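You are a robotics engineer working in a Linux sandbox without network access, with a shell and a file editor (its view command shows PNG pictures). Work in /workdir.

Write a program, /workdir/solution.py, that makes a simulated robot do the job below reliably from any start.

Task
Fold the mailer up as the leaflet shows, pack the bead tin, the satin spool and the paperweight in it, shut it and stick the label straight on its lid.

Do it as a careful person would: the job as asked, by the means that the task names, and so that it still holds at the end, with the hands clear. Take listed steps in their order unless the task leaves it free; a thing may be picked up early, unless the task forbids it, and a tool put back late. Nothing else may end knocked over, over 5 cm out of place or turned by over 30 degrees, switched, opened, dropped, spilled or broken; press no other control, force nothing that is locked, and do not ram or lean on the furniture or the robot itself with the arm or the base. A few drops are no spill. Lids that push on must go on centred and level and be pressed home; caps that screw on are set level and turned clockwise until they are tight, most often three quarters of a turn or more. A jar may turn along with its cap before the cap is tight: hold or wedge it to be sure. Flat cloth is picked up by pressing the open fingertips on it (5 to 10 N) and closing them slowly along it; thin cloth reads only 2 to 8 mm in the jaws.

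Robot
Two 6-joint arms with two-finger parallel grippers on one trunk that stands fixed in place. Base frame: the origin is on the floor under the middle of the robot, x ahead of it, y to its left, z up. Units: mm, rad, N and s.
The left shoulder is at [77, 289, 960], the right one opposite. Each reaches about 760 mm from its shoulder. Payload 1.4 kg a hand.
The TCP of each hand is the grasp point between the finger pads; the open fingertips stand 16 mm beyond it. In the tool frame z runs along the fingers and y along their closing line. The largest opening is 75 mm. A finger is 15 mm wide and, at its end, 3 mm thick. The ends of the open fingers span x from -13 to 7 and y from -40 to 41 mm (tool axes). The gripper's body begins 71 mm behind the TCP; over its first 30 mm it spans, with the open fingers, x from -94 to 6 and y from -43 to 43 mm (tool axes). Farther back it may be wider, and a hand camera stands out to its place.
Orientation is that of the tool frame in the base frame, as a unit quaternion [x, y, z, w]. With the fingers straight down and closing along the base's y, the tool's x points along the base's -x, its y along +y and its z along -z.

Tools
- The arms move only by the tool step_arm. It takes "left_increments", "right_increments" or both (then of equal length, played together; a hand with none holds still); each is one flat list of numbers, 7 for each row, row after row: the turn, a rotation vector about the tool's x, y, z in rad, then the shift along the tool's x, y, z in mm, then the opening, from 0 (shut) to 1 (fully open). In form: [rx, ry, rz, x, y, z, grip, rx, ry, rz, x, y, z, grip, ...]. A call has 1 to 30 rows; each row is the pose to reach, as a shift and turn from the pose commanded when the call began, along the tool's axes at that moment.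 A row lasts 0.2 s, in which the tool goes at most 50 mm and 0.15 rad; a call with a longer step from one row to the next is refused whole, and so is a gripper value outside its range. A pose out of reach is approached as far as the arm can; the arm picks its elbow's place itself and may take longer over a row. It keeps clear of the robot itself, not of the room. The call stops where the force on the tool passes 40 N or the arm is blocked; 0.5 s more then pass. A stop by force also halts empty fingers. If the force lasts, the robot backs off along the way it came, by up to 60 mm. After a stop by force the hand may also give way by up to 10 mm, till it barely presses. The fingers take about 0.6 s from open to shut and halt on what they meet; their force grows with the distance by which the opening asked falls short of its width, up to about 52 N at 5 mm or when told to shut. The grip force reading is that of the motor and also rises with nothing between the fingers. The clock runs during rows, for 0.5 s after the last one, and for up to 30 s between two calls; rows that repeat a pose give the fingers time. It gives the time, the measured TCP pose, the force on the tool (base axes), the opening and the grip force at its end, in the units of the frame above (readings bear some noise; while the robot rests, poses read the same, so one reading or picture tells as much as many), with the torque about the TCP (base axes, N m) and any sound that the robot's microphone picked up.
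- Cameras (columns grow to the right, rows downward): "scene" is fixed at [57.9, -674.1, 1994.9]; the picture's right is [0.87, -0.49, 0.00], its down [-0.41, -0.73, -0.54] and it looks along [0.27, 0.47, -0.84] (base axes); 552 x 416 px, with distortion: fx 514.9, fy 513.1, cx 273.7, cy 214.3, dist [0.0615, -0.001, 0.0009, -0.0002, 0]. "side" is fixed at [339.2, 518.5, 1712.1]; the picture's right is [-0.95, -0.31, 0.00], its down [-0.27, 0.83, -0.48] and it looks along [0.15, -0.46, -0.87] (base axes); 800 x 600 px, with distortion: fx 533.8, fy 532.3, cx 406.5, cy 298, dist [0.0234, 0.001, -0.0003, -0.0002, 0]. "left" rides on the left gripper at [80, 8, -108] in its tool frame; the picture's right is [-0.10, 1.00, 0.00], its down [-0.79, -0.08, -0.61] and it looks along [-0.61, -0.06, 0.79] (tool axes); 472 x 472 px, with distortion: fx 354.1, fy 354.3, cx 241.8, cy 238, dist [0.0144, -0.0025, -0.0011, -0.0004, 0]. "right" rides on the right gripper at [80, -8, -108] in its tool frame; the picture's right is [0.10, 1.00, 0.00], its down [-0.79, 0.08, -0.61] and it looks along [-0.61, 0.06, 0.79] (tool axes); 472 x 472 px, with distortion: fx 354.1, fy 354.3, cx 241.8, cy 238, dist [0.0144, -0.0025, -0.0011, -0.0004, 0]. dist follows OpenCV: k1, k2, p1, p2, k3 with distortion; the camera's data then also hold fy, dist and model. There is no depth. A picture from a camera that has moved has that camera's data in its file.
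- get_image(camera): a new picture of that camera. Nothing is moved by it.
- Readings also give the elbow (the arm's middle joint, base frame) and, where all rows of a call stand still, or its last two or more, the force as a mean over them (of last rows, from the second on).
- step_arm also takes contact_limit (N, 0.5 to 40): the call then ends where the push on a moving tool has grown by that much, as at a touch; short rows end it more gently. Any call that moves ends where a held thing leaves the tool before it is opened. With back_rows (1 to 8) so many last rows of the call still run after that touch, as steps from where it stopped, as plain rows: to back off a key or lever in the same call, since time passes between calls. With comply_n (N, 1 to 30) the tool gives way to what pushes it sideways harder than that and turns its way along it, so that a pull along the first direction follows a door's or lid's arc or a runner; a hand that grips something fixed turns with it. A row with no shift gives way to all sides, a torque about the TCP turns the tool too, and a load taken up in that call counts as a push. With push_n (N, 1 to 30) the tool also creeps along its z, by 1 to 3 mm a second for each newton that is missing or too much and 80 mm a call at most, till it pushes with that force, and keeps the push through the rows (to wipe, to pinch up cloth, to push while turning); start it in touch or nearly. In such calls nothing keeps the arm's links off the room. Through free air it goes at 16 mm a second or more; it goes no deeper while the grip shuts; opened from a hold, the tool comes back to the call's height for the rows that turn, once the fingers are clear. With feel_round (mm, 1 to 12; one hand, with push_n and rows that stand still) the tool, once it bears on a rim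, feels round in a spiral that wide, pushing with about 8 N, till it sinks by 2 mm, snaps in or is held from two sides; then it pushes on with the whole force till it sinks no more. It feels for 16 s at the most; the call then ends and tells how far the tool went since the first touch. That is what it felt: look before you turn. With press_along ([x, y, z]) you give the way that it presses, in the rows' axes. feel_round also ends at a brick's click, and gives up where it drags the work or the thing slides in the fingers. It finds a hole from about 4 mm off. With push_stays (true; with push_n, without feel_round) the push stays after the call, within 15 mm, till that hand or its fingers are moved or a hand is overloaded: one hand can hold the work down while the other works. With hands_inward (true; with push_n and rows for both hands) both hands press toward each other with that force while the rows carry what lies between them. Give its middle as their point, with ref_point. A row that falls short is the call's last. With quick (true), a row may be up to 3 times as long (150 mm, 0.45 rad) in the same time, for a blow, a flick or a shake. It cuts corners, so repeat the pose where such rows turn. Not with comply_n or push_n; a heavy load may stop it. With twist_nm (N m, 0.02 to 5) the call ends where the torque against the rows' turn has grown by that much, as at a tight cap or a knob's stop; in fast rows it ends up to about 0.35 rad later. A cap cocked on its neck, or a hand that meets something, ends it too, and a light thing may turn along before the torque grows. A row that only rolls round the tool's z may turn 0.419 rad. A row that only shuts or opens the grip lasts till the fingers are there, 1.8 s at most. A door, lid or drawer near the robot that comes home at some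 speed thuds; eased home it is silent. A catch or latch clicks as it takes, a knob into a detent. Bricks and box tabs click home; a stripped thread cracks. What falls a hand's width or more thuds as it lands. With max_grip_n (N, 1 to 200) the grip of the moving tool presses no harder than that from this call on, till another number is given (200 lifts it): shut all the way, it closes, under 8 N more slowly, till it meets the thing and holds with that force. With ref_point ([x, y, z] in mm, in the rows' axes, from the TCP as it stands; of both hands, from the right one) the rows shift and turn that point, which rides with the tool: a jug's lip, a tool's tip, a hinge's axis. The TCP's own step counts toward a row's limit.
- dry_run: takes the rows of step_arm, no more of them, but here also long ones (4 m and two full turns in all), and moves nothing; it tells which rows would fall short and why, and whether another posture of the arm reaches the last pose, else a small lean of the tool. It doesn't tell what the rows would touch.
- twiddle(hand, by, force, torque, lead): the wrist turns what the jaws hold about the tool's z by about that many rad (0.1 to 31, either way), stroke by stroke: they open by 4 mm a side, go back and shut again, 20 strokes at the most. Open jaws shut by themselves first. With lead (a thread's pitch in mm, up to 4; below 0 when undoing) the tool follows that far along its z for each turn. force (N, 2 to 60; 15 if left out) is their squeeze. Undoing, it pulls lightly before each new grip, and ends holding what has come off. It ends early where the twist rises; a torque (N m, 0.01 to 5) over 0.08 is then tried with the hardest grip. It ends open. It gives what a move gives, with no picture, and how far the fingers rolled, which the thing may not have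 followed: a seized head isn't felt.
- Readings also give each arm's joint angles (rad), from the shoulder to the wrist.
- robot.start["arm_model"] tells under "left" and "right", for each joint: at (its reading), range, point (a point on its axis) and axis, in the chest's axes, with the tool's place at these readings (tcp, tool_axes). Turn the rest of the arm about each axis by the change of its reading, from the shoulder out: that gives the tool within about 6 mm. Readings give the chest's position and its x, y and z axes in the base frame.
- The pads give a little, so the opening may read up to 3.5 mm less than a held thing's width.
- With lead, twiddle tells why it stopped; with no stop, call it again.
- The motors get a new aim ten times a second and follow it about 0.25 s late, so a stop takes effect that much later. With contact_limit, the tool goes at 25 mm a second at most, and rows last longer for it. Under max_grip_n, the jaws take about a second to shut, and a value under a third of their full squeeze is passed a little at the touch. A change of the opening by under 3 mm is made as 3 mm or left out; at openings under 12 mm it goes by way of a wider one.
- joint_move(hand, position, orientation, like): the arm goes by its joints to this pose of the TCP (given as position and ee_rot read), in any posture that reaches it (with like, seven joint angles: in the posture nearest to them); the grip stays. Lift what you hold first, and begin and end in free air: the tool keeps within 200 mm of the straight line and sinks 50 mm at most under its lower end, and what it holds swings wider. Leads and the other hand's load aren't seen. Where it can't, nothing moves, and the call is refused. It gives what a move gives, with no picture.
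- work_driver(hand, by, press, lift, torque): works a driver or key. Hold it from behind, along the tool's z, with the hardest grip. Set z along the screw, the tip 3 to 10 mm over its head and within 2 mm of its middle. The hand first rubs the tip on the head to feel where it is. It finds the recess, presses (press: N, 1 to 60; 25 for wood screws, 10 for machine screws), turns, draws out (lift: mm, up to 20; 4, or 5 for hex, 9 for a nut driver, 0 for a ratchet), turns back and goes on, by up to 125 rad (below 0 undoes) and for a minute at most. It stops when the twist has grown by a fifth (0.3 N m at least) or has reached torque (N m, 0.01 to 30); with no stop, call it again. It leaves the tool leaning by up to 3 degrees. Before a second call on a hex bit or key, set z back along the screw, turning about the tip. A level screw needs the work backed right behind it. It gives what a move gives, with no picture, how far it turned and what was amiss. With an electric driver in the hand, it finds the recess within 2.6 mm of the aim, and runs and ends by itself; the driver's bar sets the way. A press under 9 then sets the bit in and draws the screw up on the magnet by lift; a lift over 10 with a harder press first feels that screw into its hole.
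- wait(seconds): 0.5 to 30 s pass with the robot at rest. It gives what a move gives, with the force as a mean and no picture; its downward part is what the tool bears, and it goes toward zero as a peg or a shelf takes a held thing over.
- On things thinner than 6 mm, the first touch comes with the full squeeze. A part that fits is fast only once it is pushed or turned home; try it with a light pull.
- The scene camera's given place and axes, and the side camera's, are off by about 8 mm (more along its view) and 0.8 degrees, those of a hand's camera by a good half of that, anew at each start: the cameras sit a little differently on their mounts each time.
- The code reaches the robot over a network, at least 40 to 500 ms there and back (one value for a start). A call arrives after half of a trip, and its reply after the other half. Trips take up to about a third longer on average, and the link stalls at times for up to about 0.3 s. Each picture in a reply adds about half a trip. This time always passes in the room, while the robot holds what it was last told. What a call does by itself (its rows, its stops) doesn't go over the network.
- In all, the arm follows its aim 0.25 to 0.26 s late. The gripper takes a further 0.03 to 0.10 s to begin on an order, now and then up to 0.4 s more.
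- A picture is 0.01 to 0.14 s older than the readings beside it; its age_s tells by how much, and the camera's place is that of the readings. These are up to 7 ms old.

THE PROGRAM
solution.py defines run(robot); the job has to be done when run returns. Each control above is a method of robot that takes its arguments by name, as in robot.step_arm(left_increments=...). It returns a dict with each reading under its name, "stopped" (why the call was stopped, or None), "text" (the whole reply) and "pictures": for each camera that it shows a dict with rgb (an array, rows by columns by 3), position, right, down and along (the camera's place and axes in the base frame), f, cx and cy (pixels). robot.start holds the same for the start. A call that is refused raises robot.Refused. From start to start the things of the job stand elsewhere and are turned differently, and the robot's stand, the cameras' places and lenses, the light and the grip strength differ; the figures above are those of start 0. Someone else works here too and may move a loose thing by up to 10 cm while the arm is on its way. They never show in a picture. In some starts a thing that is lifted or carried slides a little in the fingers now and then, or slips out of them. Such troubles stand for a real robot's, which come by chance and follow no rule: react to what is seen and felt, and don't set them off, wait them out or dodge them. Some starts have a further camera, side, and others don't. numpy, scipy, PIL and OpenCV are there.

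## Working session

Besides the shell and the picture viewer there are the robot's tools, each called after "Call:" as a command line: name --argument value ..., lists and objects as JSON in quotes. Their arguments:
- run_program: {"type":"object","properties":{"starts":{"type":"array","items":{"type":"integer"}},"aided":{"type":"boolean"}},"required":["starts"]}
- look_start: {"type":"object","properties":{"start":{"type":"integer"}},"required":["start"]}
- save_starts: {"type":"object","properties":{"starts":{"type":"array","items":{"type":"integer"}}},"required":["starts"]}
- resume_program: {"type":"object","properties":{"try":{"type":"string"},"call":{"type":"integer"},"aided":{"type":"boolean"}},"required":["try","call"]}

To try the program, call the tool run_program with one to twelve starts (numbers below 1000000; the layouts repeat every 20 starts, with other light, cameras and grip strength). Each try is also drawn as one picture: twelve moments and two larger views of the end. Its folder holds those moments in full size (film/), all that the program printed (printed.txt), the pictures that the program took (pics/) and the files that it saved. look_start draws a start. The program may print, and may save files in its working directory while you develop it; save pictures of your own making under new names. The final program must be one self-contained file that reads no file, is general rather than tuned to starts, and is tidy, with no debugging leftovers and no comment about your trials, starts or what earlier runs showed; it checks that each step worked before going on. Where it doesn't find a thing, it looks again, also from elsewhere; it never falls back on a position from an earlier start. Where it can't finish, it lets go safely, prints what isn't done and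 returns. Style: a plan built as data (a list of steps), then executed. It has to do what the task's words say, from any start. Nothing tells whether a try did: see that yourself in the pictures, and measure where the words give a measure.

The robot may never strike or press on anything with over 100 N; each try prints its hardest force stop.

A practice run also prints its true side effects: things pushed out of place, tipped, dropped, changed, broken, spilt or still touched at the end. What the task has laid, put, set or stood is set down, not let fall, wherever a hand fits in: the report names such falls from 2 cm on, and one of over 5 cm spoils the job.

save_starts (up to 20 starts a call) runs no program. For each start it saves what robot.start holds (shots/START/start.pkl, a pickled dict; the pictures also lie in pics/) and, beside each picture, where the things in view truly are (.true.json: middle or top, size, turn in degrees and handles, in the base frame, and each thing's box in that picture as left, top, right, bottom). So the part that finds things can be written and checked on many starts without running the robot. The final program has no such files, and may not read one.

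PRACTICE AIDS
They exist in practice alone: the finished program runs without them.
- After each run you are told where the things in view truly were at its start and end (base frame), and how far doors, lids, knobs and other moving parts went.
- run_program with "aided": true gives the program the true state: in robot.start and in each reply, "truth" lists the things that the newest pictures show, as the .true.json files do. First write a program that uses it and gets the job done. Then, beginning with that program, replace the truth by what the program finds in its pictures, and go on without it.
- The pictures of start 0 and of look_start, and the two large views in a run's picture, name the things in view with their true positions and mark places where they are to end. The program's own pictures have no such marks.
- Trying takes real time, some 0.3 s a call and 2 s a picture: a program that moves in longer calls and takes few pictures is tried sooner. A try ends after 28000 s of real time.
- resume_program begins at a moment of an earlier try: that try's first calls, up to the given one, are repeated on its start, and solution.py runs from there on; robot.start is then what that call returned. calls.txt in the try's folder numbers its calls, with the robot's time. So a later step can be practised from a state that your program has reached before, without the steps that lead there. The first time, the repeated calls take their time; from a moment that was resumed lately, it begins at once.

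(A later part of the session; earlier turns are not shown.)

```bash
cd /workdir && cat lg.sh sum.sh build.sh && cat dev/help.py && cat src/32_model.py | head -80
```

```text
#!/bin/bash
# lg.sh rundir pattern [lines] : the log of one step
cd /workdir; d=$(ls -d runs/$1* | head -1); awk -v p="$2" '/^##/{on=($0~p)} on' $d/log.txt | grep -vE "call [0-9]+ \[.stops so far[^]]*\] None" | sed -E "s/np.float64//g; s/([0-9]\.[0-9])[0-9]{4,}/\1/g; s/,74[0-9] (-?[0-9]+) t0/ \1/; s/ op0.0//; s/\[ +/[/g; s/  +/ /g" | grep -vE "${X:-^ (look|lag|slide)}" | cut -c1-${W:-190} | head -${3:-40}
#!/bin/bash
# sum.sh run : one line a step
cd /workdir; for d in $(ls -d runs/$1* 2>/dev/null || echo $1); do echo "== $d"; python3 - $d <<'P'
import sys,re
out=[];cur=None
for l in open(sys.argv[1]+'/log.txt'):
    l=l.rstrip()
    if l.startswith('##'):
        cur=[re.sub(r' call ','@',l[3:]).replace('the ','').replace('fold in ','').replace(' 0@','@'),[], '']; out.append(cur); prev=globals().get('st',{})
    elif cur is None: continue
    elif l.startswith('  option'): cur[1].append('c'+l.split()[-1].split('.')[0])
    elif l.startswith(' shift'): cur[1].append(l.split()[-2][:2].upper())
    elif 'heard' in l: cur[1].append('<'+l.split('heard:')[1].split("'")[0].strip()[:30]+'>')
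    elif l.startswith(('!!','STOP','   travel','END','Traceback','  seen')) or 'Error' in l: cur[1].append(re.sub(r' +',' ',l.strip()).replace('seen ','')[:110])
    elif l.startswith('  state'):
        st=dict((k,int(v.rstrip('?'))) for k,v in (w.split('=') for w in l.split()[1:]))
        cur[2]=' '.join(f'{k}={st.get(k,0)}' for k in {**prev,**st} if abs(st.get(k,0)-prev.get(k,0))>2)
print('; '.join(f"{a} {' '.join(b)} > {c}" for a,b,c in out[int(__import__('os').environ.get('F',1)):]))
P
done
#!/bin/bash
# build.sh exp.py [run checkpoint] : library + dev helpers + experiment
cd /workdir; cat src/[0-8]*.py dev/help.py "$1" > solution.py
if [ -n "$2" ]; then python3 - "$2" "$3" >> solution.py <<'P'
import sys,pickle,base64,zlib,glob
f=glob.glob(f'runs/{sys.argv[1]}*/ck_{sys.argv[2]}.pkl');assert len(f)==1,f
b=open(f[0],'rb').read();print('\nRESUME =',repr(base64.b64encode(zlib.compress(b))))
print('resume',f[0].split('/')[1],'call',pickle.loads(b)['n'],file=sys.stderr)
P
fi
python3 -m py_compile solution.py


import pickle, os, base64, zlib, traceback
np.set_printoptions(precision=1, suppress=True, linewidth=200)
RESUME = None
PARTS = 3
T0, CAP = __import__('time').time(), 62
def LOG(*a):
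    if a[0] == '##' and __import__('time').time() - T0 > 60 * CAP: raise Unfinished('time cap')
    print(*a, file=open('log.txt', 'a'))
class Proxy:
    def __init__(s, r, n=0):
        s.r, s.n, s.start, s.Refused = r, n, r.start, r.Refused; s.mark = 0; s.truth = {}; s.fresh = set(); s.note(r.start); s.npic = 0
    def note(s, r):
        if 'truth' in r:
            s.fresh = {t['name'] for t in r['truth']}
            for t in r['truth']: s.truth[t['name']] = dict(t, seen=s.n)
    def __getattr__(s, k):
        def f(*a, **kw):
            r = getattr(s.r, k)(*a, **kw); s.n += 1; s.note(r)
            if k == 'get_image': s.lastpic = r
            if 'text' in r:
                odd = [l for l in r['text'].split('\n') if l and not l.startswith(('t:', 'left_', 'right_', 'chest', 'left joints', 'right joints', 'taken', 'stops so far'))]
                if odd or r.get('stopped'): LOG('   call', s.n, odd, r.get('stopped'))
            return r
        return f
def _plain(o):
    if isinstance(o, Pose): return ('__pose', o.p, o.R)
    if isinstance(o, Camera): return None
    if isinstance(o, Slab): return ('__slab', _plain(vars(o)))
    if isinstance(o, dict): return {k: _plain(v) for k, v in o.items() if not isinstance(k, Arm)}
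    if isinstance(o, list): return [_plain(v) for v in o]
    return o
def _rich(o):
    if isinstance(o, tuple) and len(o) == 2 and isinstance(o[0], str) and o[0] == '__slab':
        b = Slab.__new__(Slab); vars(b).update(_rich(o[1])); return b
    if isinstance(o, tuple) and len(o) == 3 and isinstance(o[0], str) and o[0] == '__pose': return Pose(o[1], o[2])
    if isinstance(o, dict): return {k: _rich(v) for k, v in o.items()}
    if isinstance(o, list): return [_rich(v) for v in o]
    return o
def state(j):
    return dict(n=j.robot.n, job=_plain({k: v for k, v in vars(j).items() if k not in ('robot', 'reply', 'left', 'right', 'arms')}), arms=[_plain(vars(a)) for a in j.arms])
def ckpt(j, name):
    pickle.dump(state(j), open(f'ck_{name}.pkl', 'wb')); LOG('== ckpt', name, 'call', j.robot.n, 't', j.reply['t'])
def load_state(j, S):
    j.arms = []
    for d in S['arms']:
        a = Arm.__new__(Arm); a.wrench = np.zeros(6); a.load = 0.0; vars(a).update(_rich(d)); a.limits[2, 0] = .3; j.arms.append(a)
    j.angles = dict.fromkeys(PANELS, 0.0); j.things = {}; j.down = 0; j.clicks = 0
    j.left, j.right = j.arms; vars(j).update(_rich(S['job']))
def begin(robot):
    if RESUME is None:
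        j = Job(Proxy(robot)); j.resumed = False; return j
    S = pickle.loads(zlib.decompress(base64.b64decode(RESUME)))
    j = Job.__new__(Job); j.robot = Proxy(robot, S['n']); load_state(j, S); j.resumed = True
    j.reply = robot.start if 't' in robot.start else {'t': 0}
    return j
SHORT = {'left': 'L', 'right': 'R', 'front': 'f', 'back': 'b', 'wall': 'w', 'ear': 'e', 'outer': 'o', 'inner': 'i', 'top': 't', 'lid': 'lid', 'wing': 'wg'}
def hinges(j):
    T = j.robot.truth
    if 'mailer' not in T: return ''
    m = T['mailer']
    return "M%.0f,%.0f,%.0f" % tuple(m['centre']) + f" {m['yaw']+90:.0f} t{m['tilt']} " + ' '.join(''.join(SHORT.get(w, w) for w in n.split()[1:]) + f"={t['now']:.1f}" for n, t in T.items() if 'now' in t and n in j.robot.fresh and changed(n, t['now']))
_was = {}
def changed(n, v):
    if abs(v - _was.get(n, 0)) < .9: return False
    _was[n] = v; return True
def show(j, tag, *arms):
    if tag == 'off': j.robot.mark = j.robot.n
    s = ''
    for a in arms:
        B = j.box.inv(); s += f" {a.name[0]} at{B(a.pose.p)} err{B.R @ (a.pose.p - a.goal.p)} felt{B.R @ a.felt} op{a.opening}"
    LOG(f'{j.robot.n} {tag}{s} | {hinges(j)}'.replace('[ ', '[').replace('  ', ' '))
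def snap(j, tag, *names):
    out = []
    for n in names or ('side',):
        c = j.picture(n); im = c.rgb
        if n in j.fixed:
            u, v = c.at(j.fixed[n]).project(j.box((30, 0, 50))); r = c.focal[0] * 260 / np.linalg.norm(j.fixed[n].p - j.box.p); k = 236 / r
            im = cv2.warpAffine(im, np.array([[k, 0, 236 - k * u], [0, k, 236 - k * v]]), (472, 472), flags=cv2.INTER_CUBIC)
        cv2.imwrite(f's{j.robot.n:03d}_{tag}_{n}.png', im[..., ::-1]); out.append(c)
    LOG(f'{j.robot.n} snap {tag} | {hinges(j)}')
    return out
def run(robot):
    j = begin(robot)
    try:
        experiment(j)
    except Exception:
        LOG(traceback.format_exc()[-900:]); print('EXC')
def tru(j, name):
    return j.robot.truth['mailer ' + name]['now']
def sync(j):
    """box pose from the truth (the model's frame is off the true one by a fixed pose)"""
    m = j.robot.truth['mailer']; T = flat(*m['centre'][:2], m['yaw'] + 90)
    if not hasattr(j, 'off'): j.off = j.box * T.inv()
    j.box = j.off * T
    for n, t in j.robot.truth.items():
        if 'now' in t and t['seen'] >= j.robot.mark: j.angles[n[7:].replace(' flap', '').replace('lid tuck','tuck')] = t['now']
def slide_to(j, x, y, yaw):
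    for _ in range(3):
        sync(j); T = j.off * flat(x, y, yaw); D = j.box.inv() * T
        if np.linalg.norm(D.p) < 12 and abs(D.yaw) < 4: break
        j.slide(T)
        if MOCK: break
    sync(j)
MOCK = False
LAYOUTS = [([473, 375, -3], [479, -275, -8]), ([316, 414, -6], [378, -198, 14]), ([380, 499, 4], [388, -188, 157]), ([433, 442, -23], [382, -226, 15]), ([407, 473, -7], [390, -173, 14]), ([422, 376, -17], [450, -258, 9]), ([467, 346, -11], [420, -302, 3]), ([371, 490, 2], [297, -200, -4]), ([314, 480, -26], [359, -187, -12]), ([464, 511, -30], [463, -103, 0]), ([373, 363, 13], [370, -294, 8]), ([374, 392, -7], [361, -253, 2]), ([413, 430, 10], [455, -244, 155]), ([498, 459, -29], [474, -177, 18]), ([408, 413, -17], [398, -209, 16]), ([474, 324, 5], [427, -343, 0]), ([389, 331, 23], [328, -302, 4]), ([381, 425, 34], [303, -222, -16]), ([432, 378, -24], [430, -289, 3]), ([338, 528, -5], [374, -119, 7])]
def true_things(j, n):
    f, b = LAYOUTS[n % 20]; off = getattr(j, 'off', Pose())
    j.things = dict(feeder=block(off * flat(*f), 62, 62, 76), board=block(off * flat(*b), 130, 60, 28))
def pname(n): return n[7:].replace(' flap', '')
def sync(j):
    m = j.robot.truth['mailer']; T = flat(*m['centre'][:2], m['yaw'] + 90)
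    if not hasattr(j, 'off'): j.off = j.box * T.inv()
    j.box = j.off * T
    seen = {pname(n): t for n, t in j.robot.truth.items() if 'now' in t and t['seen'] >= j.robot.mark}
    for n, t in seen.items(): j.angles[n] = t['now']
    def up(n): return [] if n == 'floor' else [n] + up(PANELS[n][0])
    miss = sorted({p for n in seen for p in up(n)} - set(seen))
    if miss:
        def f(v):
            P = panel_poses(T, {**j.angles, **dict(zip(miss, v))}); out = [(v - [j.angles[k] for k in miss]) * .05]
            for n, t in seen.items():
                o = np.array(PANELS[n][3]); out.append(P[n]((*(o.min(0) + o.max(0)) / 2, 1.1)) - t['centre'])
            return np.concatenate(out)
        j.angles.update(zip(miss, least_squares(f, [j.angles[k] for k in miss], loss='soft_l1').x))
    LOG('  state', ' '.join(''.join(SHORT.get(w, w) for w in n.split()) + f"={a:.0f}" + '?' * (n not in seen) for n, a in j.angles.items() if abs(a) > 3))
def S(j,tag,ck=False,**mock):
    snap(j,tag); sync(j)
    if MOCK: j.angles.update({k.replace('_',' '):v for k,v in mock.items()})
    if ck: ckpt(j,tag)
DEEP=False
def adopt(j, n):
    j.robot.n = n
    if not MOCK: j.read(j.robot.start)
    for a in j.arms:
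        if not MOCK: a.sent, a.aim, a.grip = a.tcp, a.q.copy(), a.opening / 75
        a.wrench = np.zeros(6)

def true_items(j):
    T = j.robot.truth
    if MOCK: T = {t['name']: t for t in __import__('json').load(open('/workdir/shots/14/pics/000_scene.true.json'))['things']}
    j.items = {n: j.off * flat(*T[n]['centre'][:2], T[n]['yaw'], T[n]['foot_top_z'][1]) for n in ('bead tin', 'satin spool', 'paperweight', 'label') if n in T}
def items_in_box(j):
    T = j.robot.truth
    if not MOCK: LOG('  items', [(n, j.box.inv()(j.off(T[n]['centre'])), T[n]['yaw'], T[n]['tilt']) for n in ('bead tin', 'satin spool', 'paperweight', 'label') if n in j.robot.fresh])
def zoom(j, tag, at, r=110, *names):
    for n in names or ('side',):
        c = j.picture(n); u, v = c.at(j.fixed[n]).project(at); k = 236 / (c.focal[0] * r / np.linalg.norm(j.fixed[n].p - at))
        cv2.imwrite(f's{j.robot.n:03d}_{tag}_{n}.png', cv2.warpAffine(c.rgb, np.array([[k, 0, 236 - k * u], [0, k, 236 - k * v]]), (472, 472), flags=cv2.INTER_CUBIC)[..., ::-1])
    label_state(j, tag)
def label_state(j, tag):
    if not MOCK and 'label' in j.robot.fresh:
        t = j.robot.truth['label']; LOG('  label', tag, {k: v for k, v in t.items() if k not in ('name', 'box', 'seen')}, 'in box', j.box.inv()(j.off(t['centre'])), round(t['yaw'] + 90 + j.off.yaw - j.box.yaw, 1))
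def look(j, arm, target, d, pitch, yaw):
    R = hand(yaw) @ turn(Y, pitch); M = arm.true_mount()
    j.travel(arm, Pose(np.array(target, float) - R @ (M.p + d * M.R[:, 2]), R), 75); j.settle()

# ---- final-architecture helpers
JOB = None
PARTS = 4
def solid_error(name, pose):
    T = JOB.robot.truth if JOB else {}
    if name not in T or not hasattr(JOB, 'off'): return ''
    t = T[name]; P = JOB.off.inv() * pose
    return 'err', P.p[:2] - t['centre'][:2], round(wrap(P.yaw - t['yaw'], 90), 1)
def true_state(j):
    k = copy.copy(j); k.angles = dict(j.angles); sync(k); j.off = k.off
    return k.box, k.angles
TRUST = False
SEE = getattr(Job, 'estimate', None)
def nm(n): return ''.join(SHORT.get(w, w) for w in n.split())
def dev_estimate(j, cameras):
    aided = 'mailer' in j.robot.truth
    j.looks = getattr(j, 'looks', 0) + 1
    D = dict(prior=state(j), cams=[(n, j.robot.n - len(cameras) + 1 + i, c.pose.p, c.pose.R) for i, (n, c) in enumerate(zip(('left', 'right', *j.fixed), cameras))])
    if aided:
        mark = j.robot.n - len(cameras) + 1; m = j.robot.truth['mailer']; box = j.off * flat(*m['centre'][:2], m['yaw'] + 90)
        T = {pname(n): t['now'] for n, t in j.robot.truth.items() if 'now' in t and t['seen'] >= mark}
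        D.update(box=(box.p, box.R), angles={**j.angles, **T}, truth=j.robot.truth, mark=mark)
    if not MOCK:
        pickle.dump(D, open(f'look_{j.looks:02d}.pkl', 'wb')); SEE(j, cameras)
    else: mock_effects(j)
    LOG('  state', ' '.join(f"{nm(n)}={a:.0f}" for n, a in j.angles.items() if abs(a) > 3))
    if aided:
        d = box.inv() * j.box; odd = [f"{nm(n)}!{a:.0f}" for n, a in T.items() if abs(j.angles[n] - a) > (3.5 if n in ('front wall', 'back wall') else 7) and not ('top' in n or 'inner' in n)]
        for s in SIDES:
            a, b = T.get(s + ' wall top'), T.get(s + ' inner wall')
            if a is not None and b is not None and (abs(a + b - j.rolled(s)) > 12 or a + b > 150 and a < 78): odd.append(f"{nm(s)}roll!{a:.0f}+{b:.0f}")
        if np.linalg.norm(d.p[:2]) > 4 or abs(d.yaw) > 2: odd.append(f"box!{d.p[0]:.0f},{d.p[1]:.0f},{d.yaw:.0f}")
        if m['tilt'] > 3: odd.append(f"tilt{m['tilt']}")
        if odd: LOG('  seen', *odd)
    LOG(f'  look {j.looks} call {j.robot.n} box', j.box.p[:2], round(j.box.yaw), 'cpu', round(__import__('time').process_time()), __import__('time').strftime('%M:%S'))
    st = j.stirred; j.stirred = set(); pickle.dump(state(j), open(f'ck_{j.looks}.pkl', 'wb')); j.stirred = st
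Job.estimate = dev_estimate
def mock_effects(j):
    A = j.angles
    for n in A: A[n] = np.float64(A[n]) + (.01 if n != 'floor' else 0)
    for n in j.stirred - {'floor'}:
        if n in ('front wall', 'back wall') and A[n] > 80: A[n] = 90
        if 'ear' in n and A[n] < 60 and j.stirred & {'front wall', 'back wall'}: A[n] = 0
        if 'ear' in n and A[n] > 60: A[n] = 86
    if 'lid' in j.stirred and A['lid'] < 80: A['lid'] = 0
_find_blank = Job.find_blank
def dev_find_blank(j):
    out = _find_blank(j)
    if 'mailer' in j.robot.truth:
        m = j.robot.truth['mailer']; j.off = j.box * flat(*m['centre'][:2], m['yaw'] + 90).inv(); LOG(' off', j.off(m['centre']) - m['centre'], round(j.off.yaw, 1))
    return out
Job.find_blank = dev_find_blank
def zoom(j, tag, at, r=110, *names):
    if MOCK: return
    for n in names or [list(j.fixed)[-1]]:
        c = j.view(n); u, v = c.project(at); k = 236 / (c.focal[0] * r / np.linalg.norm(c.pose.p - at))
        cv2.imwrite(f's{j.robot.n:03d}_{tag}_{n}.png', cv2.warpAffine(c.rgb, np.array([[k, 0, 236 - k * u], [0, k, 236 - k * v]]), (472, 472), flags=cv2.INTER_CUBIC)[..., ::-1])
    label_state(j, tag)
ZOOM = False
def whole(j, until=None):
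    global JOB
    JOB = j
    j.stage = getattr(j, 'stage', 0); j.tries = Counter(j.tries)
    if j.resumed: j.cameras = j.views()
    for j.stage in range(j.stage, len(PLAN)):
        if PLAN[j.stage].name == until: break
        try: j.work([PLAN[j.stage]])
        except (Unfinished, Failed) as e:
            LOG('STOP', e); print('STOP', e); j.let_go(); return
    LOG('END cpu', round(__import__('time').process_time())); print('END', sum(j.tries.values()), 'tries', j.reply['t'])


def panel_table():
    """Each panel, parents first: (parent, the middle of its crease, the bearing it lies out along, its outline)."""
    def both(*half):
        return [*half, *[(x, -y) for x, y in half[::-1]]]

    panels = {"floor": (None, (0, 0), 0, both((-HALF_X, HALF_Y), (HALF_X, HALF_Y))),
              "front wall": ("floor", (-HALF_X, 0), 180, both((-117.4, 86), (-HALF_X, 86))),
              "back wall": ("floor", (HALF_X, 0), 0, both((HALF_X, 86), (117, 86))),
              "lid": ("back wall", (117, 0), 0, both((117, 77.5), (221.5, 77.5))),
              "tuck": ("lid", (221.5, 0), 0, both((221.5, 72.7), (265, 72.5), (278.5, 58)))}
    ear = [(56.5, EAR_Y), (115, EAR_Y), (114, 108.6), (99.1, 135.1), (57, 135.1)]
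    wing = [(118, WING_Y), (122.2, 92), (129.4, 103), (138.7, 113), (162.8, 131), (196.1, 131), (215.5, WING_Y)]
    for side, s in (("left", 1), ("right", -1)):
        for name, parent, (x, y), outline in (
                ("front ear", "front wall", (-85.5, EAR_Y), [(-x, y) for x, y in ear]),
                ("back ear", "back wall", (85.5, EAR_Y), ear),
                ("outer wall", "floor", (0, HALF_Y), [(-55.8, HALF_Y), (-55.8, 151.3), (55.8, 151.3), (55.8, HALF_Y)]),
                ("wall top", side + " outer wall", (0, 151.3), [(-53, 151.3), (-52, 158), (52, 158), (53, 151.3)]),
                ("inner wall", side + " wall top", (0, 158), [(-51.6, 158), (-48.6, 219.4), (48.6, 219.4), (51.6, 158)]),
                ("lid wing", "lid", (170, WING_Y), wing)):
            panels[f"{side} {name}"] = (parent, (x, s * y), s * 90, [(x, s * y) for x, y in outline])
    return panels


PANELS = panel_table()
HINGES = list(PANELS)[1:]
CORNERS = {name: np.c_[outline, np.full(len(outline), CARD / 2)] for name, (*_, outline) in PANELS.items()}
# Each crease's frame in the flat blank: x runs out along the panel, y along the crease.
CREASES = {name: flat(*middle, bearing, CARD / 2) for name, (_, middle, bearing, _) in PANELS.items()}
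SIDES = {"left": 1, "right": -1}
LID_PANELS = ["lid", "tuck", "front wall", "left lid wing", "right lid wing"]
COVER = [(117, 76), (265, 73), (278.5, 58), (278.5, -58), (265, -73), (117, -76)]     # the lid with its flap unfolded


def strength(name):
    """The moment at which a crease yields, in N mm."""
    outline = CREASES[name].inv()(CORNERS[name])
    return 1.3 * np.ptp(outline[outline[:, 0] < 3, 1])


def rest_after(peak):
    """Card springs back: where a crease rests after it has been folded this far."""
    return 0.575 * (peak - 10)


def peak_for(rest):
    return 10 + rest / 0.575


def panel_poses(box, angles):
    """For each panel, the pose that takes the flat blank's points to where that panel has them. The floor's own angle is
    that by which the lid's weight has tipped it."""
    poses = {"floor": box * hinge(HALF_X * X, Y, angles["floor"])}
    for name in HINGES:
        poses[name] = poses[PANELS[name][0]] * hinge(CREASES[name].p, -CREASES[name].R[:, 1], angles[name])
    return poses


# ---------------------------------------------------------------- keeping clear

class Slab:
    """A convex outline with a thickness, as something to keep clear of."""

    def __init__(self, pose, outline, low, high):
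        corners = np.array(outline, float)
        normals = unit((np.roll(corners, -1, axis=0) - corners) @ np.array([[0, -1.0], [1, 0]]))
        self.normals = normals * np.sign(((corners - corners.mean(axis=0)) * normals).sum(axis=1))[:, None]
        self.pose, self.offsets, self.low, self.high = pose, (corners * self.normals).sum(axis=1), low, high

    def distance(self, points):
        p = self.pose.R.T @ points.reshape(-1, 3).T - (self.pose.p @ self.pose.R)[:, None]
        across, up = (self.normals @ p[:2] - self.offsets[:, None]).max(axis=0), np.maximum(self.low - p[2], p[2] - self.high)
        return (np.sqrt(np.maximum(across, 0) ** 2 + np.maximum(up, 0) ** 2) + np.minimum(np.maximum(across, up), 0)).reshape(points.shape[:-1])


def block(pose, half_x, half_y, height):
    return Slab(pose, [(half_x, half_y), (half_x, -half_y), (-half_x, -half_y), (-half_x, half_y)], -50, height)
```

```bash
cd /workdir && W=230 ./lg.sh 093_start38 'swing the lid' 45; echo ------; W=230 ./lg.sh 093_start41 'swing the lid' 40
```

```text
## swing the lid down 0 call 810
 shut [1. 1. 1. 1. 116. 116. 116. 116.]
 option [385. 100.] -25 0.6
 best_key 1.3 right [-54.8 5.5 43.6] [0. -0.9 -0.5 -1. 0. -0. 0. 0.5 -0.9]
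 shift [385. 100.] -25 drag 1
815 pinched r at[-53.4 7.7 44.1] err[2.3 0.7 0.3] felt[0.3 0.7 -1. ] op2.6 | M366,34 1 lid=-1.2
816 dragged r at[-20.7 90.9 43.5] err[0. -1.4 -0.3] felt[0.4 0.5 -0.6] op2.6 | M389,96 -24 
 state fw=89 bw=88 tuck=68 Lfe=90 Lbe=90 Low=90 Lwt=90 Liw=90 Llidwg=94 Rfe=90 Rbe=90 Row=90 Rwt=90 Riw=90 Rlidwg=95
 shut [1. 1. 1. 1. 116. 116. 116. 116.]
827 [1, 70] l at[42.5 16.2 189.3] err[-0.6 1.2 -0.6] felt[0.4 -0. -0.6] op46.8 | M389,96 -24 tuckflap=72.0
831 [22, 118] l at[14.5 15.3 139.7] err[-1. 3.3 -1.3] felt[-0.6 -0.5 -3. ] op38.9 | M389,96 -24 bw=91.2 lid=13.4 tuckflap=122.4
835 [65, 118] l at[-3.8 13.2 84.8] err[20.3 1.4 13.5] felt[-0.6 -0.5 -4.7] op52.5 | M389,96 -24 lid=46.1 tuckflap=129.2
838 [70, 105] l at[1.6 12.4 81.9] err[38.1 -4. 19.6] felt[-4.3 0.1 -6.5] op66.3 | M389,96 -24 lid=32.8 tuckflap=111.1
839 [70, 105] l at[2.9 12.6 79. ] err[42.3 -4.3 23.9] felt[-4.2 0.1 -7.6] op66.2 | M389,96 -24 lid=34.5 tuckflap=113.6
840 [70, 105] l at[4.6 12.2 74.5] err[46.4 -4.7 25.3] felt[-4.4 0.1 -7.8] op66.2 | M389,96 -24 lid=36.6 tuckflap=116.8
842 [78, 100] l at[5.5 12.1 72.6] err[54. -4.3 29.2] felt[-4. 0.5 -12.5] op71.9 | M388,96 -24 lid=32.4 tuckflap=113.3
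843 [84, 95] l at[8.4 12.8 72.4] err[53.8 -3.5 36.5] felt[-2.9 0.1 -14.5] op71.9 | M388,96,743 -24 t1 lid=34.8
844 pressed l at[24.6 11. 65.6] err[70.5 -5.3 35.7] felt[-2. -0.1 -17.8] op71.9 | M391,95,757 -24 t16 bw=88.6 lid=55.4
845 off | M359,111 -24 bw=90.2 lid=16.0 tuckflap=86.0
 state fw=89 bw=89 lid=23 tuck=72 Lfe=90 Lbe=90 Low=90 Lwt=90 Liw=90 Llidwg=94 Rfe=90 Rbe=90 Row=90 Rwt=90 Riw=90 Rlidwg=95
## swing the lid down 1 call 853
 shut [3. 3. 3. 3. 116. 116. 116. 116.]
 option [385. 100.] -25 2.9
 best_key 41.9 left [-54.6 44.5 43.6] [-0. -0.9 0.5 -1. 0. -0. 0. -0.5 -0.9]
 shift [385. 100.] -25 drag 42
!! swing the lid down the hands cannot slide the mailer
 state fw=89 bw=89 lid=22 tuck=72 Lfe=90 Lbe=90 Low=90 Lwt=90 Liw=90 Llidwg=94 Rfe=90 Rbe=90 Row=90 Rwt=90 Riw=90 Rlidwg=95
## swing the lid down 2 call 860
 shut [3. 3. 3. 3. 116. 116. 116. 116.]
 option [385. 100.] -40 3.4
 best_key 41.9 left [-54.7 44.5 43.6] [-0. -0.9 0.5 -1. 0. -0. 0. -0.5 -0.9]
 shift [385. 100.] -40 drag 42
!! swing the lid down the hands cannot slide the mailer
 state fw=89 bw=89 lid=22 tuck=72 Lfe=90 Lbe=90 Low=90 Lwt=90 Liw=90 Llidwg=94 Rfe=90 Rbe=90 Row=90 Rwt=90 Riw=90 Rlidwg=95
## swing the lid down 3 call 865
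 shut [4. 4. 4. 4. 116. 116. 116. 116.]
 option [385. 100.] -40 3.5
 best_key 41.9 left [-54.7 44.5 43.6] [-0. -0.9 0.5 -1. 0. -0. 0. -0.5 -0.9]
 shift [385. 100.] -40 drag 42
!! swing the lid down the hands cannot slide the mailer
 state fw=89 bw=89 lid=22 tuck=72 Lfe=90 Lbe=90 Low=90 Lwt=90 Liw=90 Llidwg=94 Rfe=90 Rbe=90 Row=90 Rwt=90 Riw=90 Rlidwg=94
## swing the lid down 4 call 870
 shut [4. 116. 4. 116. 116. 116. 116. 116.]
 option [385. 100.] 0 4.2
 best_key 41.9 left [-54.5 44.5 43.6] [-0. -0.9 0.5 -1. 0. -0. 0. -0.5 -0.9]
------
## swing the lid down 0 call 1084
 shut [1. 1. 1. 1. 116. 116. 116. 116.]
 option [385. 100.] -25 0.9
 best_key 0.3 right [-55.5 2.8 42.4] [0. -1. -0.3 -1. 0. -0. 0. 0.3 -1. ]
 shift [385. 100.] -25 drag 0
1089 pinched r at[-55.1 1.9 42.7] err[0.6 -0.9 -0.1] felt[-0.1 -0.2 0.7] op2.6 | M345,38 -1 
1090 dragged r at[-17. 85.7 41.5] err[-1.1 -1.7 -1.2] felt[0. -0.4 0.9] op2.6 | M379,101 -25 
 state fw=90 bw=88 tuck=70 Lfe=90 Lbe=90 Low=90 Lwt=90 Liw=90 Llidwg=95 Rfe=90 Rbe=90 Row=90 Rwt=90 Riw=90 Rlidwg=97
 shut [3. 3. 3. 3. 116. 116. 116. 116.]
1101 [1, 72] l at[38.4 11.5 193.1] err[-1.9 -3.5 5. ] felt[1.4 0.8 -3.3] op48.1 | M386,98 -25 lid=-0.4
1105 [22, 118] l at[7.2 15. 137. ] err[-9.6 -6.3 4.8] felt[3.3 1.9 -8.2] op39.4 | M387,98 -25 bw=91.2 lid=19.8 tuckflap=115.6
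1109 [65, 118] l at[-4.8 15.5 79.6] err[5.7 -3.3 8.8] felt[3.7 1.1 -8.7] op53.1 | M400,94 -25 lid=62.8
1113 [78, 100] l at[-24.4 14.2 72.6] err[1.7 -5.6 2.2] felt[-1.2 0.8 -5. ] op72.5 | M389,99 -25 lid=79.8 tuckflap=98.3
1114 [84, 95] l at[-25. 14.7 68.4] err[-0.4 -5.7 0.6] felt[-0.8 0.8 -4.6] op72.2 | M389,99 -25 lid=86.0 tuckflap=93.4
1115 pressed l at[-23.8 13.9 64.4] err[1.3 -6.5 2.4] felt[-0.1 1.2 -11.1] op72.2 | M389,99 -25 lid=91.4 tuckflap=88.2
1116 off | M389,99 -25 
 state fw=88 bw=90 lid=89 tuck=84 Lfe=90 Lbe=90 Low=90 Lwt=90 Liw=90 Llidwg=105 Rfe=90 Rbe=90 Row=90 Rwt=90 Riw=90 Rlidwg=39
 seen Llidwg!96 Rlidwg!98
```

```bash
cd /workdir && cat dev/lay.py dev/ed.py && sed -n 80,140p src/32_model.py && cat src/70_pack.py && grep -n "HANDS" src/*.py
```

```text
# lay.py 'expr' 'angles' places layouts : cost of a way at the free places of each layout
import sys,pickle,os,glob,json
os.makedirs('/tmp/grid',exist_ok=True); src=''.join(open(f).read() for f in sorted(glob.glob('/workdir/src/[0-8]*.py')))+open('/workdir/dev/help.py').read()
os.chdir('/tmp/grid'); exec(compile(src,'lib.py','exec'))
LOGS=[]
def LOG(*a): LOGS.append(a)
j=Job.__new__(Job); load_state(j,pickle.load(open(glob.glob('/workdir/runs/087_start26/ck_5.pkl')[0],'rb'))); j.tries=Counter()
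j.angles=dict.fromkeys(PANELS,0.0); names={nm(n):n for n in PANELS}
for w in sys.argv[2].split(): k,v=w.split('='); j.angles[names[k]]=float(v)
def detail(arm,cost,keys,touch):
    B=j.box.inv()
    for k in keys or []:
        P=B*k.pose; rows,jr=j.key_rows(arm,[k]); r=j.room(arm,rows,k.angles,touch,[])
        print([round(v) for v in (k.angles or {}).values()],P.p.round(),'z',P.R[:,2].round(1),'x',P.R[:,0].round(1),'at',k.press.at.round(),round(k.slant),round(jr[0],2),rows[0][0].round(1),[(round(g[0]),n) for g,n in sorted((tuple(g),n) for n,g in r.items())[:3]])
    return cost
places=eval(sys.argv[3])
for N in eval(sys.argv[4]):
    T={}
    for f in glob.glob(f'/workdir/shots/{N%20}/pics/*.true.json'):
        for t in json.load(open(f))['things']: T[t['name']]=t
    m=T['mailer']; j.box=flat(*m['centre'][:2],m['yaw']+90); fe,b=LAYOUTS[N%20]
    j.edge=flat(j.box.p[0]-175,0,0); foot=flat(j.box.p[0]+300,j.box.p[1],0); j.items={}
    j.things={'leaflet':Slab(foot * Pose(R=turn(Y, -66)), [(-20, 260), (340, 260), (340, -260), (-20, -260)], -100, 4),'board':block(flat(*b),133,63,10),'feeder':block(flat(*fe),62,62,76)}
    if not os.environ.get('PACKED'):
        for n in ITEMS: j.note_item(n,flat(*T[n]['centre'][:2],T[n]['yaw']))
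    j.items['label']=flat(*fe,815)*Pose((-39,0,0))
    home=flat(370,j.box.p[1]*.5+50,-25); row=[]
    for p in places:
        j.box=home; j.box=j.free_place(*p); LOGS.clear()
        for a in j.arms: a.aim=a.posture([j.rest_pose(a)])[0][0]
        c=eval(sys.argv[1]); c=c[0] if isinstance(c,tuple) else c
        row.append('%3.0f,%3.0f:%3.0f'%(*j.box.p[:2],min(c,99)))
        if os.environ.get('V'): print(*LOGS[-int(os.environ['V']):],sep='\n')
    print('%2d'%N,' | '.join(row),flush=True)
def sub(path, *pairs):
    s=open(path).read()
    if isinstance(pairs[0],str): pairs=list(zip(pairs[::2],pairs[1::2]))
    for a,b in pairs:
        assert s.count(a)==1,(path,a,s.count(a))
        s=s.replace(a,b)
    open(path,'w').write(s)
def between(path,a,b,new):
    s=open(path).read(); i=s.index(a); k=s.index(b,i) if b else len(s); open(path,'w').write(s[:i]+new+s[k:])


PLINTH = block(flat(-22, 0, 0), 200, 430, 128)      # the robot's own stand
TRUNK = block(flat(-60, 0, 0), 200, 400, 330)


HANDS = np.array([hand(yaw, lean, towards * 360 / count) for yaw in np.arange(-135, 136, 22.5)
                  for lean, count in ((0, 1), (17, 8), (34, 12), (50, 16), (66, 16)) for towards in range(count)])


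STOOP = turn(Y, -18)                # leans a hand so that its body is over its fingertips


@cache
def hand_balls(side):
    """Balls that fill a shut hand, from its fingertips: x, y, z, radius, and the share of the opening they move by."""
    balls = [(x, s * r, z, r, s / 2) for z, r, n in ((-13, 3.3, 3), (-23, 4.7, 3), (-35, 6.5, 3), (-49, 9, 3), (-63, 12, 3))
             for x in np.linspace(0.75 * z - 6 + r, 6 - r, n) for s in (-1, 1)]
    balls += [(x, s * 32, -85, 11, s / 8) for x in (-83, -55, -28, -1) for s in (-1, 0, 1)]
    balls += [(-44, 0, z, 30, 0) for z in (-120, -150)] + [(88, side * 8, -131, 21, 0), (55, side * 5, -118, 14, 0), (20, 0, -110, 16, 0)]
    return np.array(balls)


FINGER_BALLS = 30                                   # how many of them belong to the fingers
COARSE = np.r_[0, 1, 4, 5, 12, 13, 16, 17, 24:62]   # those that matter to the other arm


def arm_balls(arm, rows, sent=False):
    """Centres (row, ball, 3) and radii of the balls that fill a hand and its arm: as they are, or as commanded."""
    q = np.array([row[0] for row in rows])
    tip, R, joints, axes = arm.true_chain(q)
    if sent:
        tip, R, joints, axes = arm.chain(q + arm.give(q, np.array([row[2] for row in rows])))
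        tip = tip + R @ TIP
    balls, openings = hand_balls(arm.side), OPENING * np.array([row[1] for row in rows])
    local = balls[:, :3] + openings[:, None, None] * balls[:, 4:] * Y
    wrist = tip - R @ vec(44, 0, 182)
    links = [tip - R @ vec(0, 0, 5 if arm.load else 100), wrist, joints[:, 4], joints[:, 4] + 0.8 * (joints[:, 4] - wrist), (wrist + joints[:, 3]) / 2]
    links += [joints[:, a] + t * (joints[:, a - 1] - joints[:, a]) for a in (3, 2) for t in (0, 0.2, 0.4, 0.6, 0.8)]
    centres = np.concatenate([tip[:, None] + local @ R.swapaxes(1, 2), np.stack(links, axis=1)], axis=1)
    return centres, np.r_[balls[:, 3], arm.load, 32, 32, 42, 34, np.full(10, 40.0)]


def gap(mine, theirs):
    """For each row of one set of balls, the least gap to any row of another. Balls that add nothing are left out."""
    (centres, radii), (others, sizes) = [(c[:, COARSE], r[COARSE]) for c, r in (mine, theirs)]
    others = np.c_[others.reshape(-1, 3), np.tile(sizes, len(others))]
    others = others[np.unique((others / 9).round(), axis=0, return_index=True)[1]]
    gaps = (cdist(centres.reshape(-1, 3), others[:, :3]) - others[:, 3]).min(axis=1)
    return (gaps.reshape(centres.shape[:2]) - radii).min(axis=1)


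def finger_edges(opening, side):
    """Points along the edges of one finger, from the middle between the fingertips, and the edges' directions."""
    s = np.r_[np.arange(0, 30, 0.75), np.arange(30, 68, 2)]
    edges = np.array([np.c_[x, side * (opening / 2 + y), -s] for x in (6 + 0 * s, -6 - 0.75 * s) for y in (0 * s, 2.7 + 0.28 * s)])
    return np.stack([edges, unit(np.gradient(edges, axis=1))]).reshape(2, -1, 3)

    # ------------------------------------------------------------ packing

    def grasp_key(self, name):
        """The Key in which the right hand takes a thing by its sides, leaning so that it will fit into the mailer."""
        item = self.items[name]
        keys = [(self.right, Key(Pose(item.p - 12 * Z, hand(yaw) @ STOOP), OPENING), abs(yaw - 90 - self.box.yaw) / 60)
                for yaw in wrap(item.yaw + np.arange(0, 360, 90 if name == "paperweight" else 15))]
        return self.best_key(keys, [name, "board"])[2]

    def see_item(self, name, near):
        self.settle()
        return find_solid(self.view("right"), name, ITEMS[name], ITEM, near, range(-45, 45, 10) if name == "paperweight" else [0])

    def pick(self, name):
        """Go over a thing, and look till it is where the hand is headed for. Then lift it."""
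        arm = self.right
        for _ in range(4):
            before = self.items[name]
            self.travel(arm, self.grasp_key(name).backed(60).pose, OPENING)
            self.note_item(name, self.see_item(name, before))
            if np.linalg.norm(self.items[name].p - before.p) < 10 and abs(wrap(self.items[name].yaw - before.yaw, 90)) < 15:
                break
        key = self.reach(arm, self.grasp_key(name)); show(self, 'at', arm)
        self.move(arm, 0.0, *[key.pose] * 7, max_grip_n=20); show(self, 'grip', arm)
        if not 42 < arm.opening < 54:
            raise Failed(f"the fingers have not got the {name} squarely")
        arm.load = 28.0
        del self.things[name]
        self.move(arm, key.pose.shifted(70 * Z), step=12); show(self, 'up', arm)

    def in_mailer(self, points):
        return np.all(np.abs(self.box.inv()(points)[..., :2]) < (HALF_X, HALF_Y), axis=-1)

    def set_down(self, name, place, rim, over):
        """Lower what the right hand holds into the mailer till it rests, and let go. If it slips, it lies under the hand."""
        arm, near = self.right, place.shifted(12 * Z)
        try:
            self.travel(arm, over)
            self.move(arm, rim, near, near, step=8); show(self, 'over', arm)
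            down = place.shifted(near.p - arm.pose.p)
            self.move(arm, down, down.shifted(-3 * Z), down.shifted(-3 * Z), step=3); show(self, 'down', arm)
        finally:
            arm.load, self.items[name] = 0.0, flat(*arm.pose.p[:2], 0, TABLE + ITEM)
        self.move(arm, arm.opening + 9, *[arm.goal] * 3, down.shifted(rim.p - place.p), over, OPENING, over, over, step=10, max_grip_n=200); show(self, 'out', arm)

    def pack(self, name, y, layer):
        """Take a thing from the board, set it down in the mailer, and look that it is there."""
        def put():
            self.find_items(self.cameras)
            if self.in_mailer(self.items[name].p):
                self.things.pop(name, None)
                self.travel(arm, over, OPENING)
            else:
                self.pick(name)
                self.set_down(name, place, rim, over)
            self.settle()
            score, _ = spot([self.view(arm.name)], name, place.p[2] + 12, closed(26 * np.array(ROUND)), [0], 10, self.in_mailer); LOG('  packed', name, round(score, 2), solid_error(name, _)); items_in_box(self)
            if score > 0.08 or self.tries["pack the " + name] >= 2:
                self.done.add(name)

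        arm, place = self.right, self.box * Pose((-2, y, CARD + ITEM * layer + 6), hand(90) @ STOOP)
        rim, over = place.shifted((64 - ITEM * layer) * Z), place.shifted(self.box.R @ vec(-10, 0, 82 - ITEM * layer))
        room = self.rate(arm, [Key(pose, 56) for pose in (place, place.towards(rim, 0.5), rim, over)], ["floor"])
        LOG('  place', room)
        return 16 - min(16, room[0]), put
src/32_model.py:86:HANDS = np.array([hand(yaw, lean, towards * 360 / count) for yaw in np.arange(-135, 136, 22.5)
src/60_fold.py:102:        cost, path = self.best_turns(arm, [keys_at(self.box.R @ HANDS, *state) for state in zip(marks, loads)], touching, grip[1], other_rows, 15 if "ear" in name else 32)
```

```bash
cd /workdir && grep -n "^ITEM" src/*.py; export OMP_NUM_THREADS=1 OPENBLAS_NUM_THREADS=1
A='fw=88 bw=80 Lfe=-7 Lbe=-24 Rfe=-19 Rbe=87'
E='min(j.push_keys(j.left,"left back ear",(67,127),"left back ear",88,G,lambda a,l:{},["left back ear"],[])[0] for G in GRIPS)'
(echo open72; python3 dev/lay.py "${E/GRIPS/((72,1),(72,-1))}" "$A" '[(385,20,10),(400,40,20),(395,40,32),(385,20,-5)]' '[4,14,19,1,6,15,16,10]') > /tmp/o1 2>&1 &
(echo open45; python3 dev/lay.py "${E/GRIPS/((45,1),(45,-1))}" "$A" '[(385,20,10),(400,40,20),(395,40,32),(385,20,-5)]' '[4,14,19,1,6,15,16,10]') > /tmp/o2 2>&1; wait; cat /tmp/o1 /tmp/o2
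```

```text
src/34_find.py:7:ITEMS = {"satin spool": 25 * np.array(ROUND), "bead tin": 24 * np.array(ROUND), "paperweight": 24 * np.array([(1, 1), (1, -1), (-1, -1), (-1, 1)])}
open72
 4 375,150: 38 | 380,160: 26 | 395,180: 69 | 385,150: 40
14 365,110: 71 | 390,110: 57 | 395,120: 59 | 365,100: 45
19 385,200: 22 | 400,200: 40 | 395,200: 27 | 385,200: 38
 1 375,110: 54 | 360,110: 62 | 385,120: 90 | 365,110: 20
 6 385, 20: 20 | 400, 40: 20 | 395, 40: 30 | 385, 20: 55
15 385,  0: 20 | 400, 30: 73 | 395, 40: 42 | 385, 10: 45
16 405, 10: 73 | 450, 10: 99 | 385, 10: 40 | 365, 10: 24
10 385, 30: 34 | 400, 40: 23 | 395, 30: 29 | 385, 30: 12
open45
 4 375,150: 69 | 380,160: 51 | 395,180: 99 | 385,150: 99
14 365,110: 47 | 390,110: 96 | 395,120: 99 | 365,100: 55
19 385,200: 22 | 400,200: 27 | 395,200: 52 | 385,200: 56
 1 375,110: 26 | 360,110: 51 | 385,120: 65 | 365,110: 47
 6 385, 20: 40 | 400, 40: 47 | 395, 40: 50 | 385, 20: 44
15 385,  0: 41 | 400, 30: 99 | 395, 40: 79 | 385, 10: 53
16 405, 10: 52 | 450, 10: 40 | 385, 10: 55 | 365, 10: 26
10 385, 30: 25 | 400, 40: 26 | 395, 30: 91 | 385, 30: 22
```

```bash
cd /workdir && export OMP_NUM_THREADS=1 OPENBLAS_NUM_THREADS=1; sed -n 1,10p src/34_find.py | grep ITEM
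A='fw=88 bw=80 Lfe=-7 Lbe=-24 Rfe=-19 Rbe=87'
E='min(detail(j.left,*j.push_keys(j.left,"left back ear",(67,127),"left back ear",88,G,lambda a,l:{},["left back ear"],[]),["left back ear"]) for G in ((72,1),(72,-1)))'
python3 dev/lay.py "$E" "$A" '[(385,20,10)]' '[4]' | cut -c1-220
```

```text
BOARD, ITEM, FEEDER = 9.0, 18.0, 75.0       # heights
ITEMS = {"satin spool": 25 * np.array(ROUND), "bead tin": 24 * np.array(ROUND), "paperweight": 24 * np.array([(1, 1), (1, -1), (-1, -1), (-1, 1)])}
[-38] [119. 106.  46.] z [-0.3 -0.7 -0.6] x [-0.8 -0.1  0.5] at [0. 0. 0.] 0 -0.04 [-0.2  1.4  0.7  1.6  0.8  0.2] [(18, 'feeder'), (22, 'left lid wing'), (23, 'table')]
[-38] [110.  85.  27.] z [-0.3 -0.7 -0.6] x [-0.8 -0.1  0.5] at [  6.  43. -14.] 34 0.11 [-0.2  1.3  0.9  1.4  0.8  0.2] [(3, 'table'), (13, 'left lid wing'), (35, 'feeder')]
[-26] [102.  93.  28.] z [-0.3 -0.7 -0.6] x [-0.8 -0.1  0.5] at [  6.  42. -11.] 23 0.14 [-0.2  1.3  0.9  1.4  0.8  0.2] [(5, 'table'), (9, 'left lid wing'), (26, 'feeder')]
[-15] [ 86. 101.  37.] z [-0.2 -0.8 -0.6] x [-0.9 -0.   0.4] at [ 6. 41. -8.] 12 0.32 [-0.2  1.1  1.2  1.2  0.7 -0. ] [(-16, 'left lid wing'), (8, 'feeder'), (17, 'table')]
[-3] [ 55. 112.  43.] z [-0.  -0.9 -0.4] x [-1.   0.2 -0.3] at [ 6. 36. -7.] 8 0.42 [-0.3  0.9  1.7  0.9  0.5 -0.6] [(-1, 'left lid wing'), (6, 'feeder'), (18, 'left outer wall')]
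[8] [ 32. 109.  35.] z [ 0.1 -0.8 -0.6] x [-0.8  0.3 -0.6] at [ 6. 36. -5.] 8 0.6 [-0.2  0.6  2.1  0.3  0.6 -0.6] [(9, 'left lid wing'), (19, 'left outer wall'), (22, 'left wall top')]
[20] [ 22. 104.  30.] z [ 0.3 -0.7 -0.6] x [-0.7  0.3 -0.7] at [ 6. 36. -5.] 11 0.57 [-0.2  0.4  2.5 -0.2  0.7 -0.4] [(16, 'left lid wing'), (21, 'left outer wall'), (25, 'left wall top')]
[31] [ 28. 104.  45.] z [ 0.3 -0.8 -0.5] x [-0.9 -0.1 -0.5] at [ 6. 36. -2.] 2 0.51 [-0.3  0.6  2.5 -0.3  0.5  0.1] [(19, 'left outer wall'), (23, 'left wall top'), (25, 'left lid wing')]
[42] [ 25. 102.  49.] z [ 0.3 -0.8 -0.4] x [-0.9 -0.2 -0.3] at [ 6. 36. -0.] 2 0.46 [-0.3  0.6  2.5 -0.4  0.5  0.2] [(20, 'left outer wall'), (24, 'left wall top'), (25, 'left inner wall')]
[54] [18. 96. 50.] z [ 0.3 -0.8 -0.4] x [-0.9 -0.2 -0.3] at [ 6. 36.  0.] 1 0.47 [-0.3  0.6  2.5 -0.5  0.5  0.2] [(21, 'left outer wall'), (25, 'stand'), (26, 'left wall top')]
[65] [13. 89. 51.] z [ 0.3 -0.8 -0.4] x [-0.9 -0.2 -0.3] at [ 6. 36.  0.] 1 0.48 [-0.3  0.6  2.5 -0.5  0.5  0.3] [(22, 'left outer wall'), (23, 'stand'), (28, 'left lid wing')]
[77] [ 9. 80. 51.] z [ 0.3 -0.8 -0.4] x [-0.9 -0.2 -0.3] at [ 6. 36.  0.] 1 0.48 [-0.2  0.6  2.6 -0.6  0.5  0.3] [(22, 'stand'), (23, 'left outer wall'), (26, 'left lid wing')]
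[88] [ 7. 71. 52.] z [ 0.3 -0.8 -0.4] x [-0.9 -0.2 -0.3] at [ 6. 36.  0.] 1 0.46 [-0.2  0.6  2.6 -0.7  0.6  0.4] [(23, 'left outer wall'), (24, 'stand'), (24, 'left lid wing')]
[77] [ 9. 80. 51.] z [ 0.3 -0.8 -0.4] x [-0.9 -0.2 -0.3] at [ 6. 36.  0.] 1 0.48 [-0.2  0.6  2.6 -0.6  0.5  0.3] [(23, 'stand'), (23, 'left outer wall'), (26, 'left lid wing')]
[65] [13. 89. 51.] z [ 0.3 -0.8 -0.4] x [-0.9 -0.2 -0.3] at [ 6. 36.  0.] 1 0.48 [-0.3  0.6  2.5 -0.5  0.5  0.3] [(22, 'left outer wall'), (25, 'stand'), (28, 'left lid wing')]
[54] [18. 96. 50.] z [ 0.3 -0.8 -0.4] x [-0.9 -0.2 -0.3] at [ 6. 36.  0.] 1 0.47 [-0.3  0.6  2.5 -0.5  0.5  0.2] [(21, 'left outer wall'), (26, 'left wall top'), (28, 'left inner wall')]
[43] [ 25. 102.  49.] z [ 0.3 -0.8 -0.4] x [-0.9 -0.2 -0.3] at [ 6. 36. -0.] 2 0.46 [-0.3  0.6  2.5 -0.4  0.5  0.2] [(20, 'left outer wall'), (24, 'left wall top'), (25, 'left inner wall')]
[31] [ 28. 104.  45.] z [ 0.3 -0.8 -0.4] x [-0.9 -0.1 -0.4] at [ 6. 36. -2.] 2 0.5 [-0.3  0.6  2.5 -0.3  0.5  0.1] [(19, 'left outer wall'), (23, 'left wall top'), (25, 'left inner wall')]
[31] [ 18. 129.  58.] z [ 0.3 -0.8 -0.4] x [-0.9 -0.1 -0.4] at [0. 0. 0.] 0 0.46 [-0.4  0.5  2.4 -0.1  0.5 -0.1] [(20, 'feeder'), (27, 'stand'), (33, 'left inner wall')]
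[-38] [ 57. 137.  42.] z [-0.2 -0.2 -1. ] x [-0.4 -0.9  0.3] at [0. 0. 0.] 0 0.52 [-0.2  0.7  1.7  1.   1.4  1.2] [(-3, 'left lid wing'), (17, 'feeder'), (22, 'tuck')]
[-38] [ 51. 131.  13.] z [-0.2 -0.2 -1. ] x [-0.4 -0.9  0.3] at [ -3. -36. -13.] 18 0.63 [-0.1  0.8  1.7  0.9  1.3  1.2] [(-7, 'left lid wing'), (6, 'feeder'), (20, 'lid')]
[-26] [ 45. 117.  14.] z [-0.1 -0.4 -0.9] x [ 0.1 -0.9  0.4] at [  6. -36. -32.] 37 0.41 [-0.2  0.7  2.   0.6  1.1  1.6] [(5, 'left lid wing'), (6, 'feeder'), (8, 'lid')]
[-15] [ 40. 113.  19.] z [ 0.  -0.6 -0.8] x [ 0.4 -0.8  0.5] at [ -9. -36.  -4.] 34 0.16 [-0.3  0.6  2.2  0.4  1.   1.9] [(8, 'left lid wing'), (12, 'feeder'), (21, 'lid')]
[-3] [ 30. 115.  20.] z [ 0.  -0.6 -0.8] x [ 0.4 -0.8  0.5] at [ -8. -36.  -3.] 22 0.18 [-0.3  0.6  2.2  0.4  1.   1.9] [(12, 'feeder'), (16, 'left lid wing'), (18, 'left outer wall')]
[8] [ 20. 116.  22.] z [-0.  -0.6 -0.8] x [ 0.4 -0.8  0.5] at [ -7. -36.  -2.] 11 0.18 [-0.3  0.6  2.3  0.4  1.   1.9] [(15, 'feeder'), (19, 'left outer wall'), (20, 'left wall top')]
[20] [ 10. 115.  22.] z [-0.  -0.5 -0.9] x [ 0.3 -0.8  0.5] at [  6. -36.  -4.] 2 0.23 [-0.2  0.5  2.3  0.4  1.   1.8] [(18, 'feeder'), (21, 'left outer wall'), (23, 'left front ear')]
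[31] [  2. 121.  18.] z [-0.  -0.3 -0.9] x [ 0.1 -0.9  0.3] at [  6. -36.  -3.] 2 0.39 [-0.2  0.5  2.3  0.4  1.2  1.7] [(20, 'left front ear'), (20, 'feeder'), (25, 'left outer wall')]
[42] [ -3. 126.  16.] z [ 0.  -0.3 -1. ] x [-0.2 -0.9  0.3] at [  6. -36.  -2.] 2 0.63 [-0.2  0.5  2.3  0.4  1.3  1.4] [(18, 'left front ear'), (24, 'left outer wall'), (24, 'left wall top')]
[54] [ -6. 130.  15.] z [ 0.  -0.3 -1. ] x [-0.4 -0.9  0.3] at [  6. -36.  -1.] 2 0.8 [-0.2  0.5  2.3  0.4  1.3  1.2] [(20, 'left inner wall'), (20, 'left wall top'), (22, 'left outer wall')]
[65] [ -7. 131.  13.] z [ 0.  -0.3 -1. ] x [-0.6 -0.7  0.2] at [  6. -39.  -1.] 2 0.84 [-0.2  0.5  2.2  0.5  1.3  0.9] [(16, 'feeder'), (16, 'left inner wall'), (19, 'left wall top')]
[77] [ -8. 126.  13.] z [ 0.  -0.3 -1. ] x [-0.7 -0.7  0.2] at [  6. -39.  -1.] 2 0.85 [-0.1  0.5  2.2  0.5  1.3  0.9] [(16, 'left inner wall'), (17, 'left wall top'), (19, 'left outer wall')]
[88] [-11. 118.  14.] z [ 0.  -0.3 -1. ] x [-0.7 -0.7  0.2] at [  6. -39.  -1.] 2 0.83 [-0.1  0.5  2.2  0.4  1.3  0.9] [(16, 'left wall top'), (16, 'left inner wall'), (17, 'left outer wall')]
[77] [ -8. 126.  13.] z [ 0.  -0.3 -1. ] x [-0.7 -0.7  0.2] at [  6. -39.  -1.] 2 0.85 [-0.1  0.5  2.2  0.5  1.3  0.9] [(16, 'left inner wall'), (17, 'left wall top'), (19, 'left outer wall')]
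[65] [ -6. 131.  13.] z [ 0.  -0.3 -1. ] x [-0.6 -0.7  0.2] at [  6. -39.  -1.] 2 0.84 [-0.2  0.5  2.2  0.5  1.3  0.9] [(16, 'feeder'), (16, 'left inner wall'), (18, 'left wall top')]
[54] [ -6. 130.  15.] z [ 0.  -0.3 -1. ] x [-0.4 -0.9  0.3] at [  6. -36.  -1.] 2 0.8 [-0.2  0.5  2.3  0.4  1.3  1.2] [(20, 'left inner wall'), (20, 'left wall top'), (22, 'feeder')]
[43] [ -3. 126.  16.] z [ 0.  -0.3 -1. ] x [-0.2 -0.9  0.3] at [  6. -36.  -2.] 2 0.64 [-0.2  0.5  2.3  0.4  1.3  1.4] [(18, 'left front ear'), (23, 'left outer wall'), (24, 'left wall top')]
[31] [  2. 121.  18.] z [-0.  -0.3 -0.9] x [ 0.1 -0.9  0.3] at [  6. -36.  -4.] 2 0.4 [-0.2  0.5  2.3  0.4  1.2  1.7] [(19, 'left front ear'), (20, 'feeder'), (26, 'left outer wall')]
[31] [  2. 131.  46.] z [-0.  -0.3 -0.9] x [ 0.1 -0.9  0.3] at [0. 0. 0.] 0 0.44 [-0.2  0.4  2.3  0.5  1.2  1.6] [(19, 'feeder'), (28, 'left front ear'), (30, 'left lid wing')]
 4 375,150: 38
```

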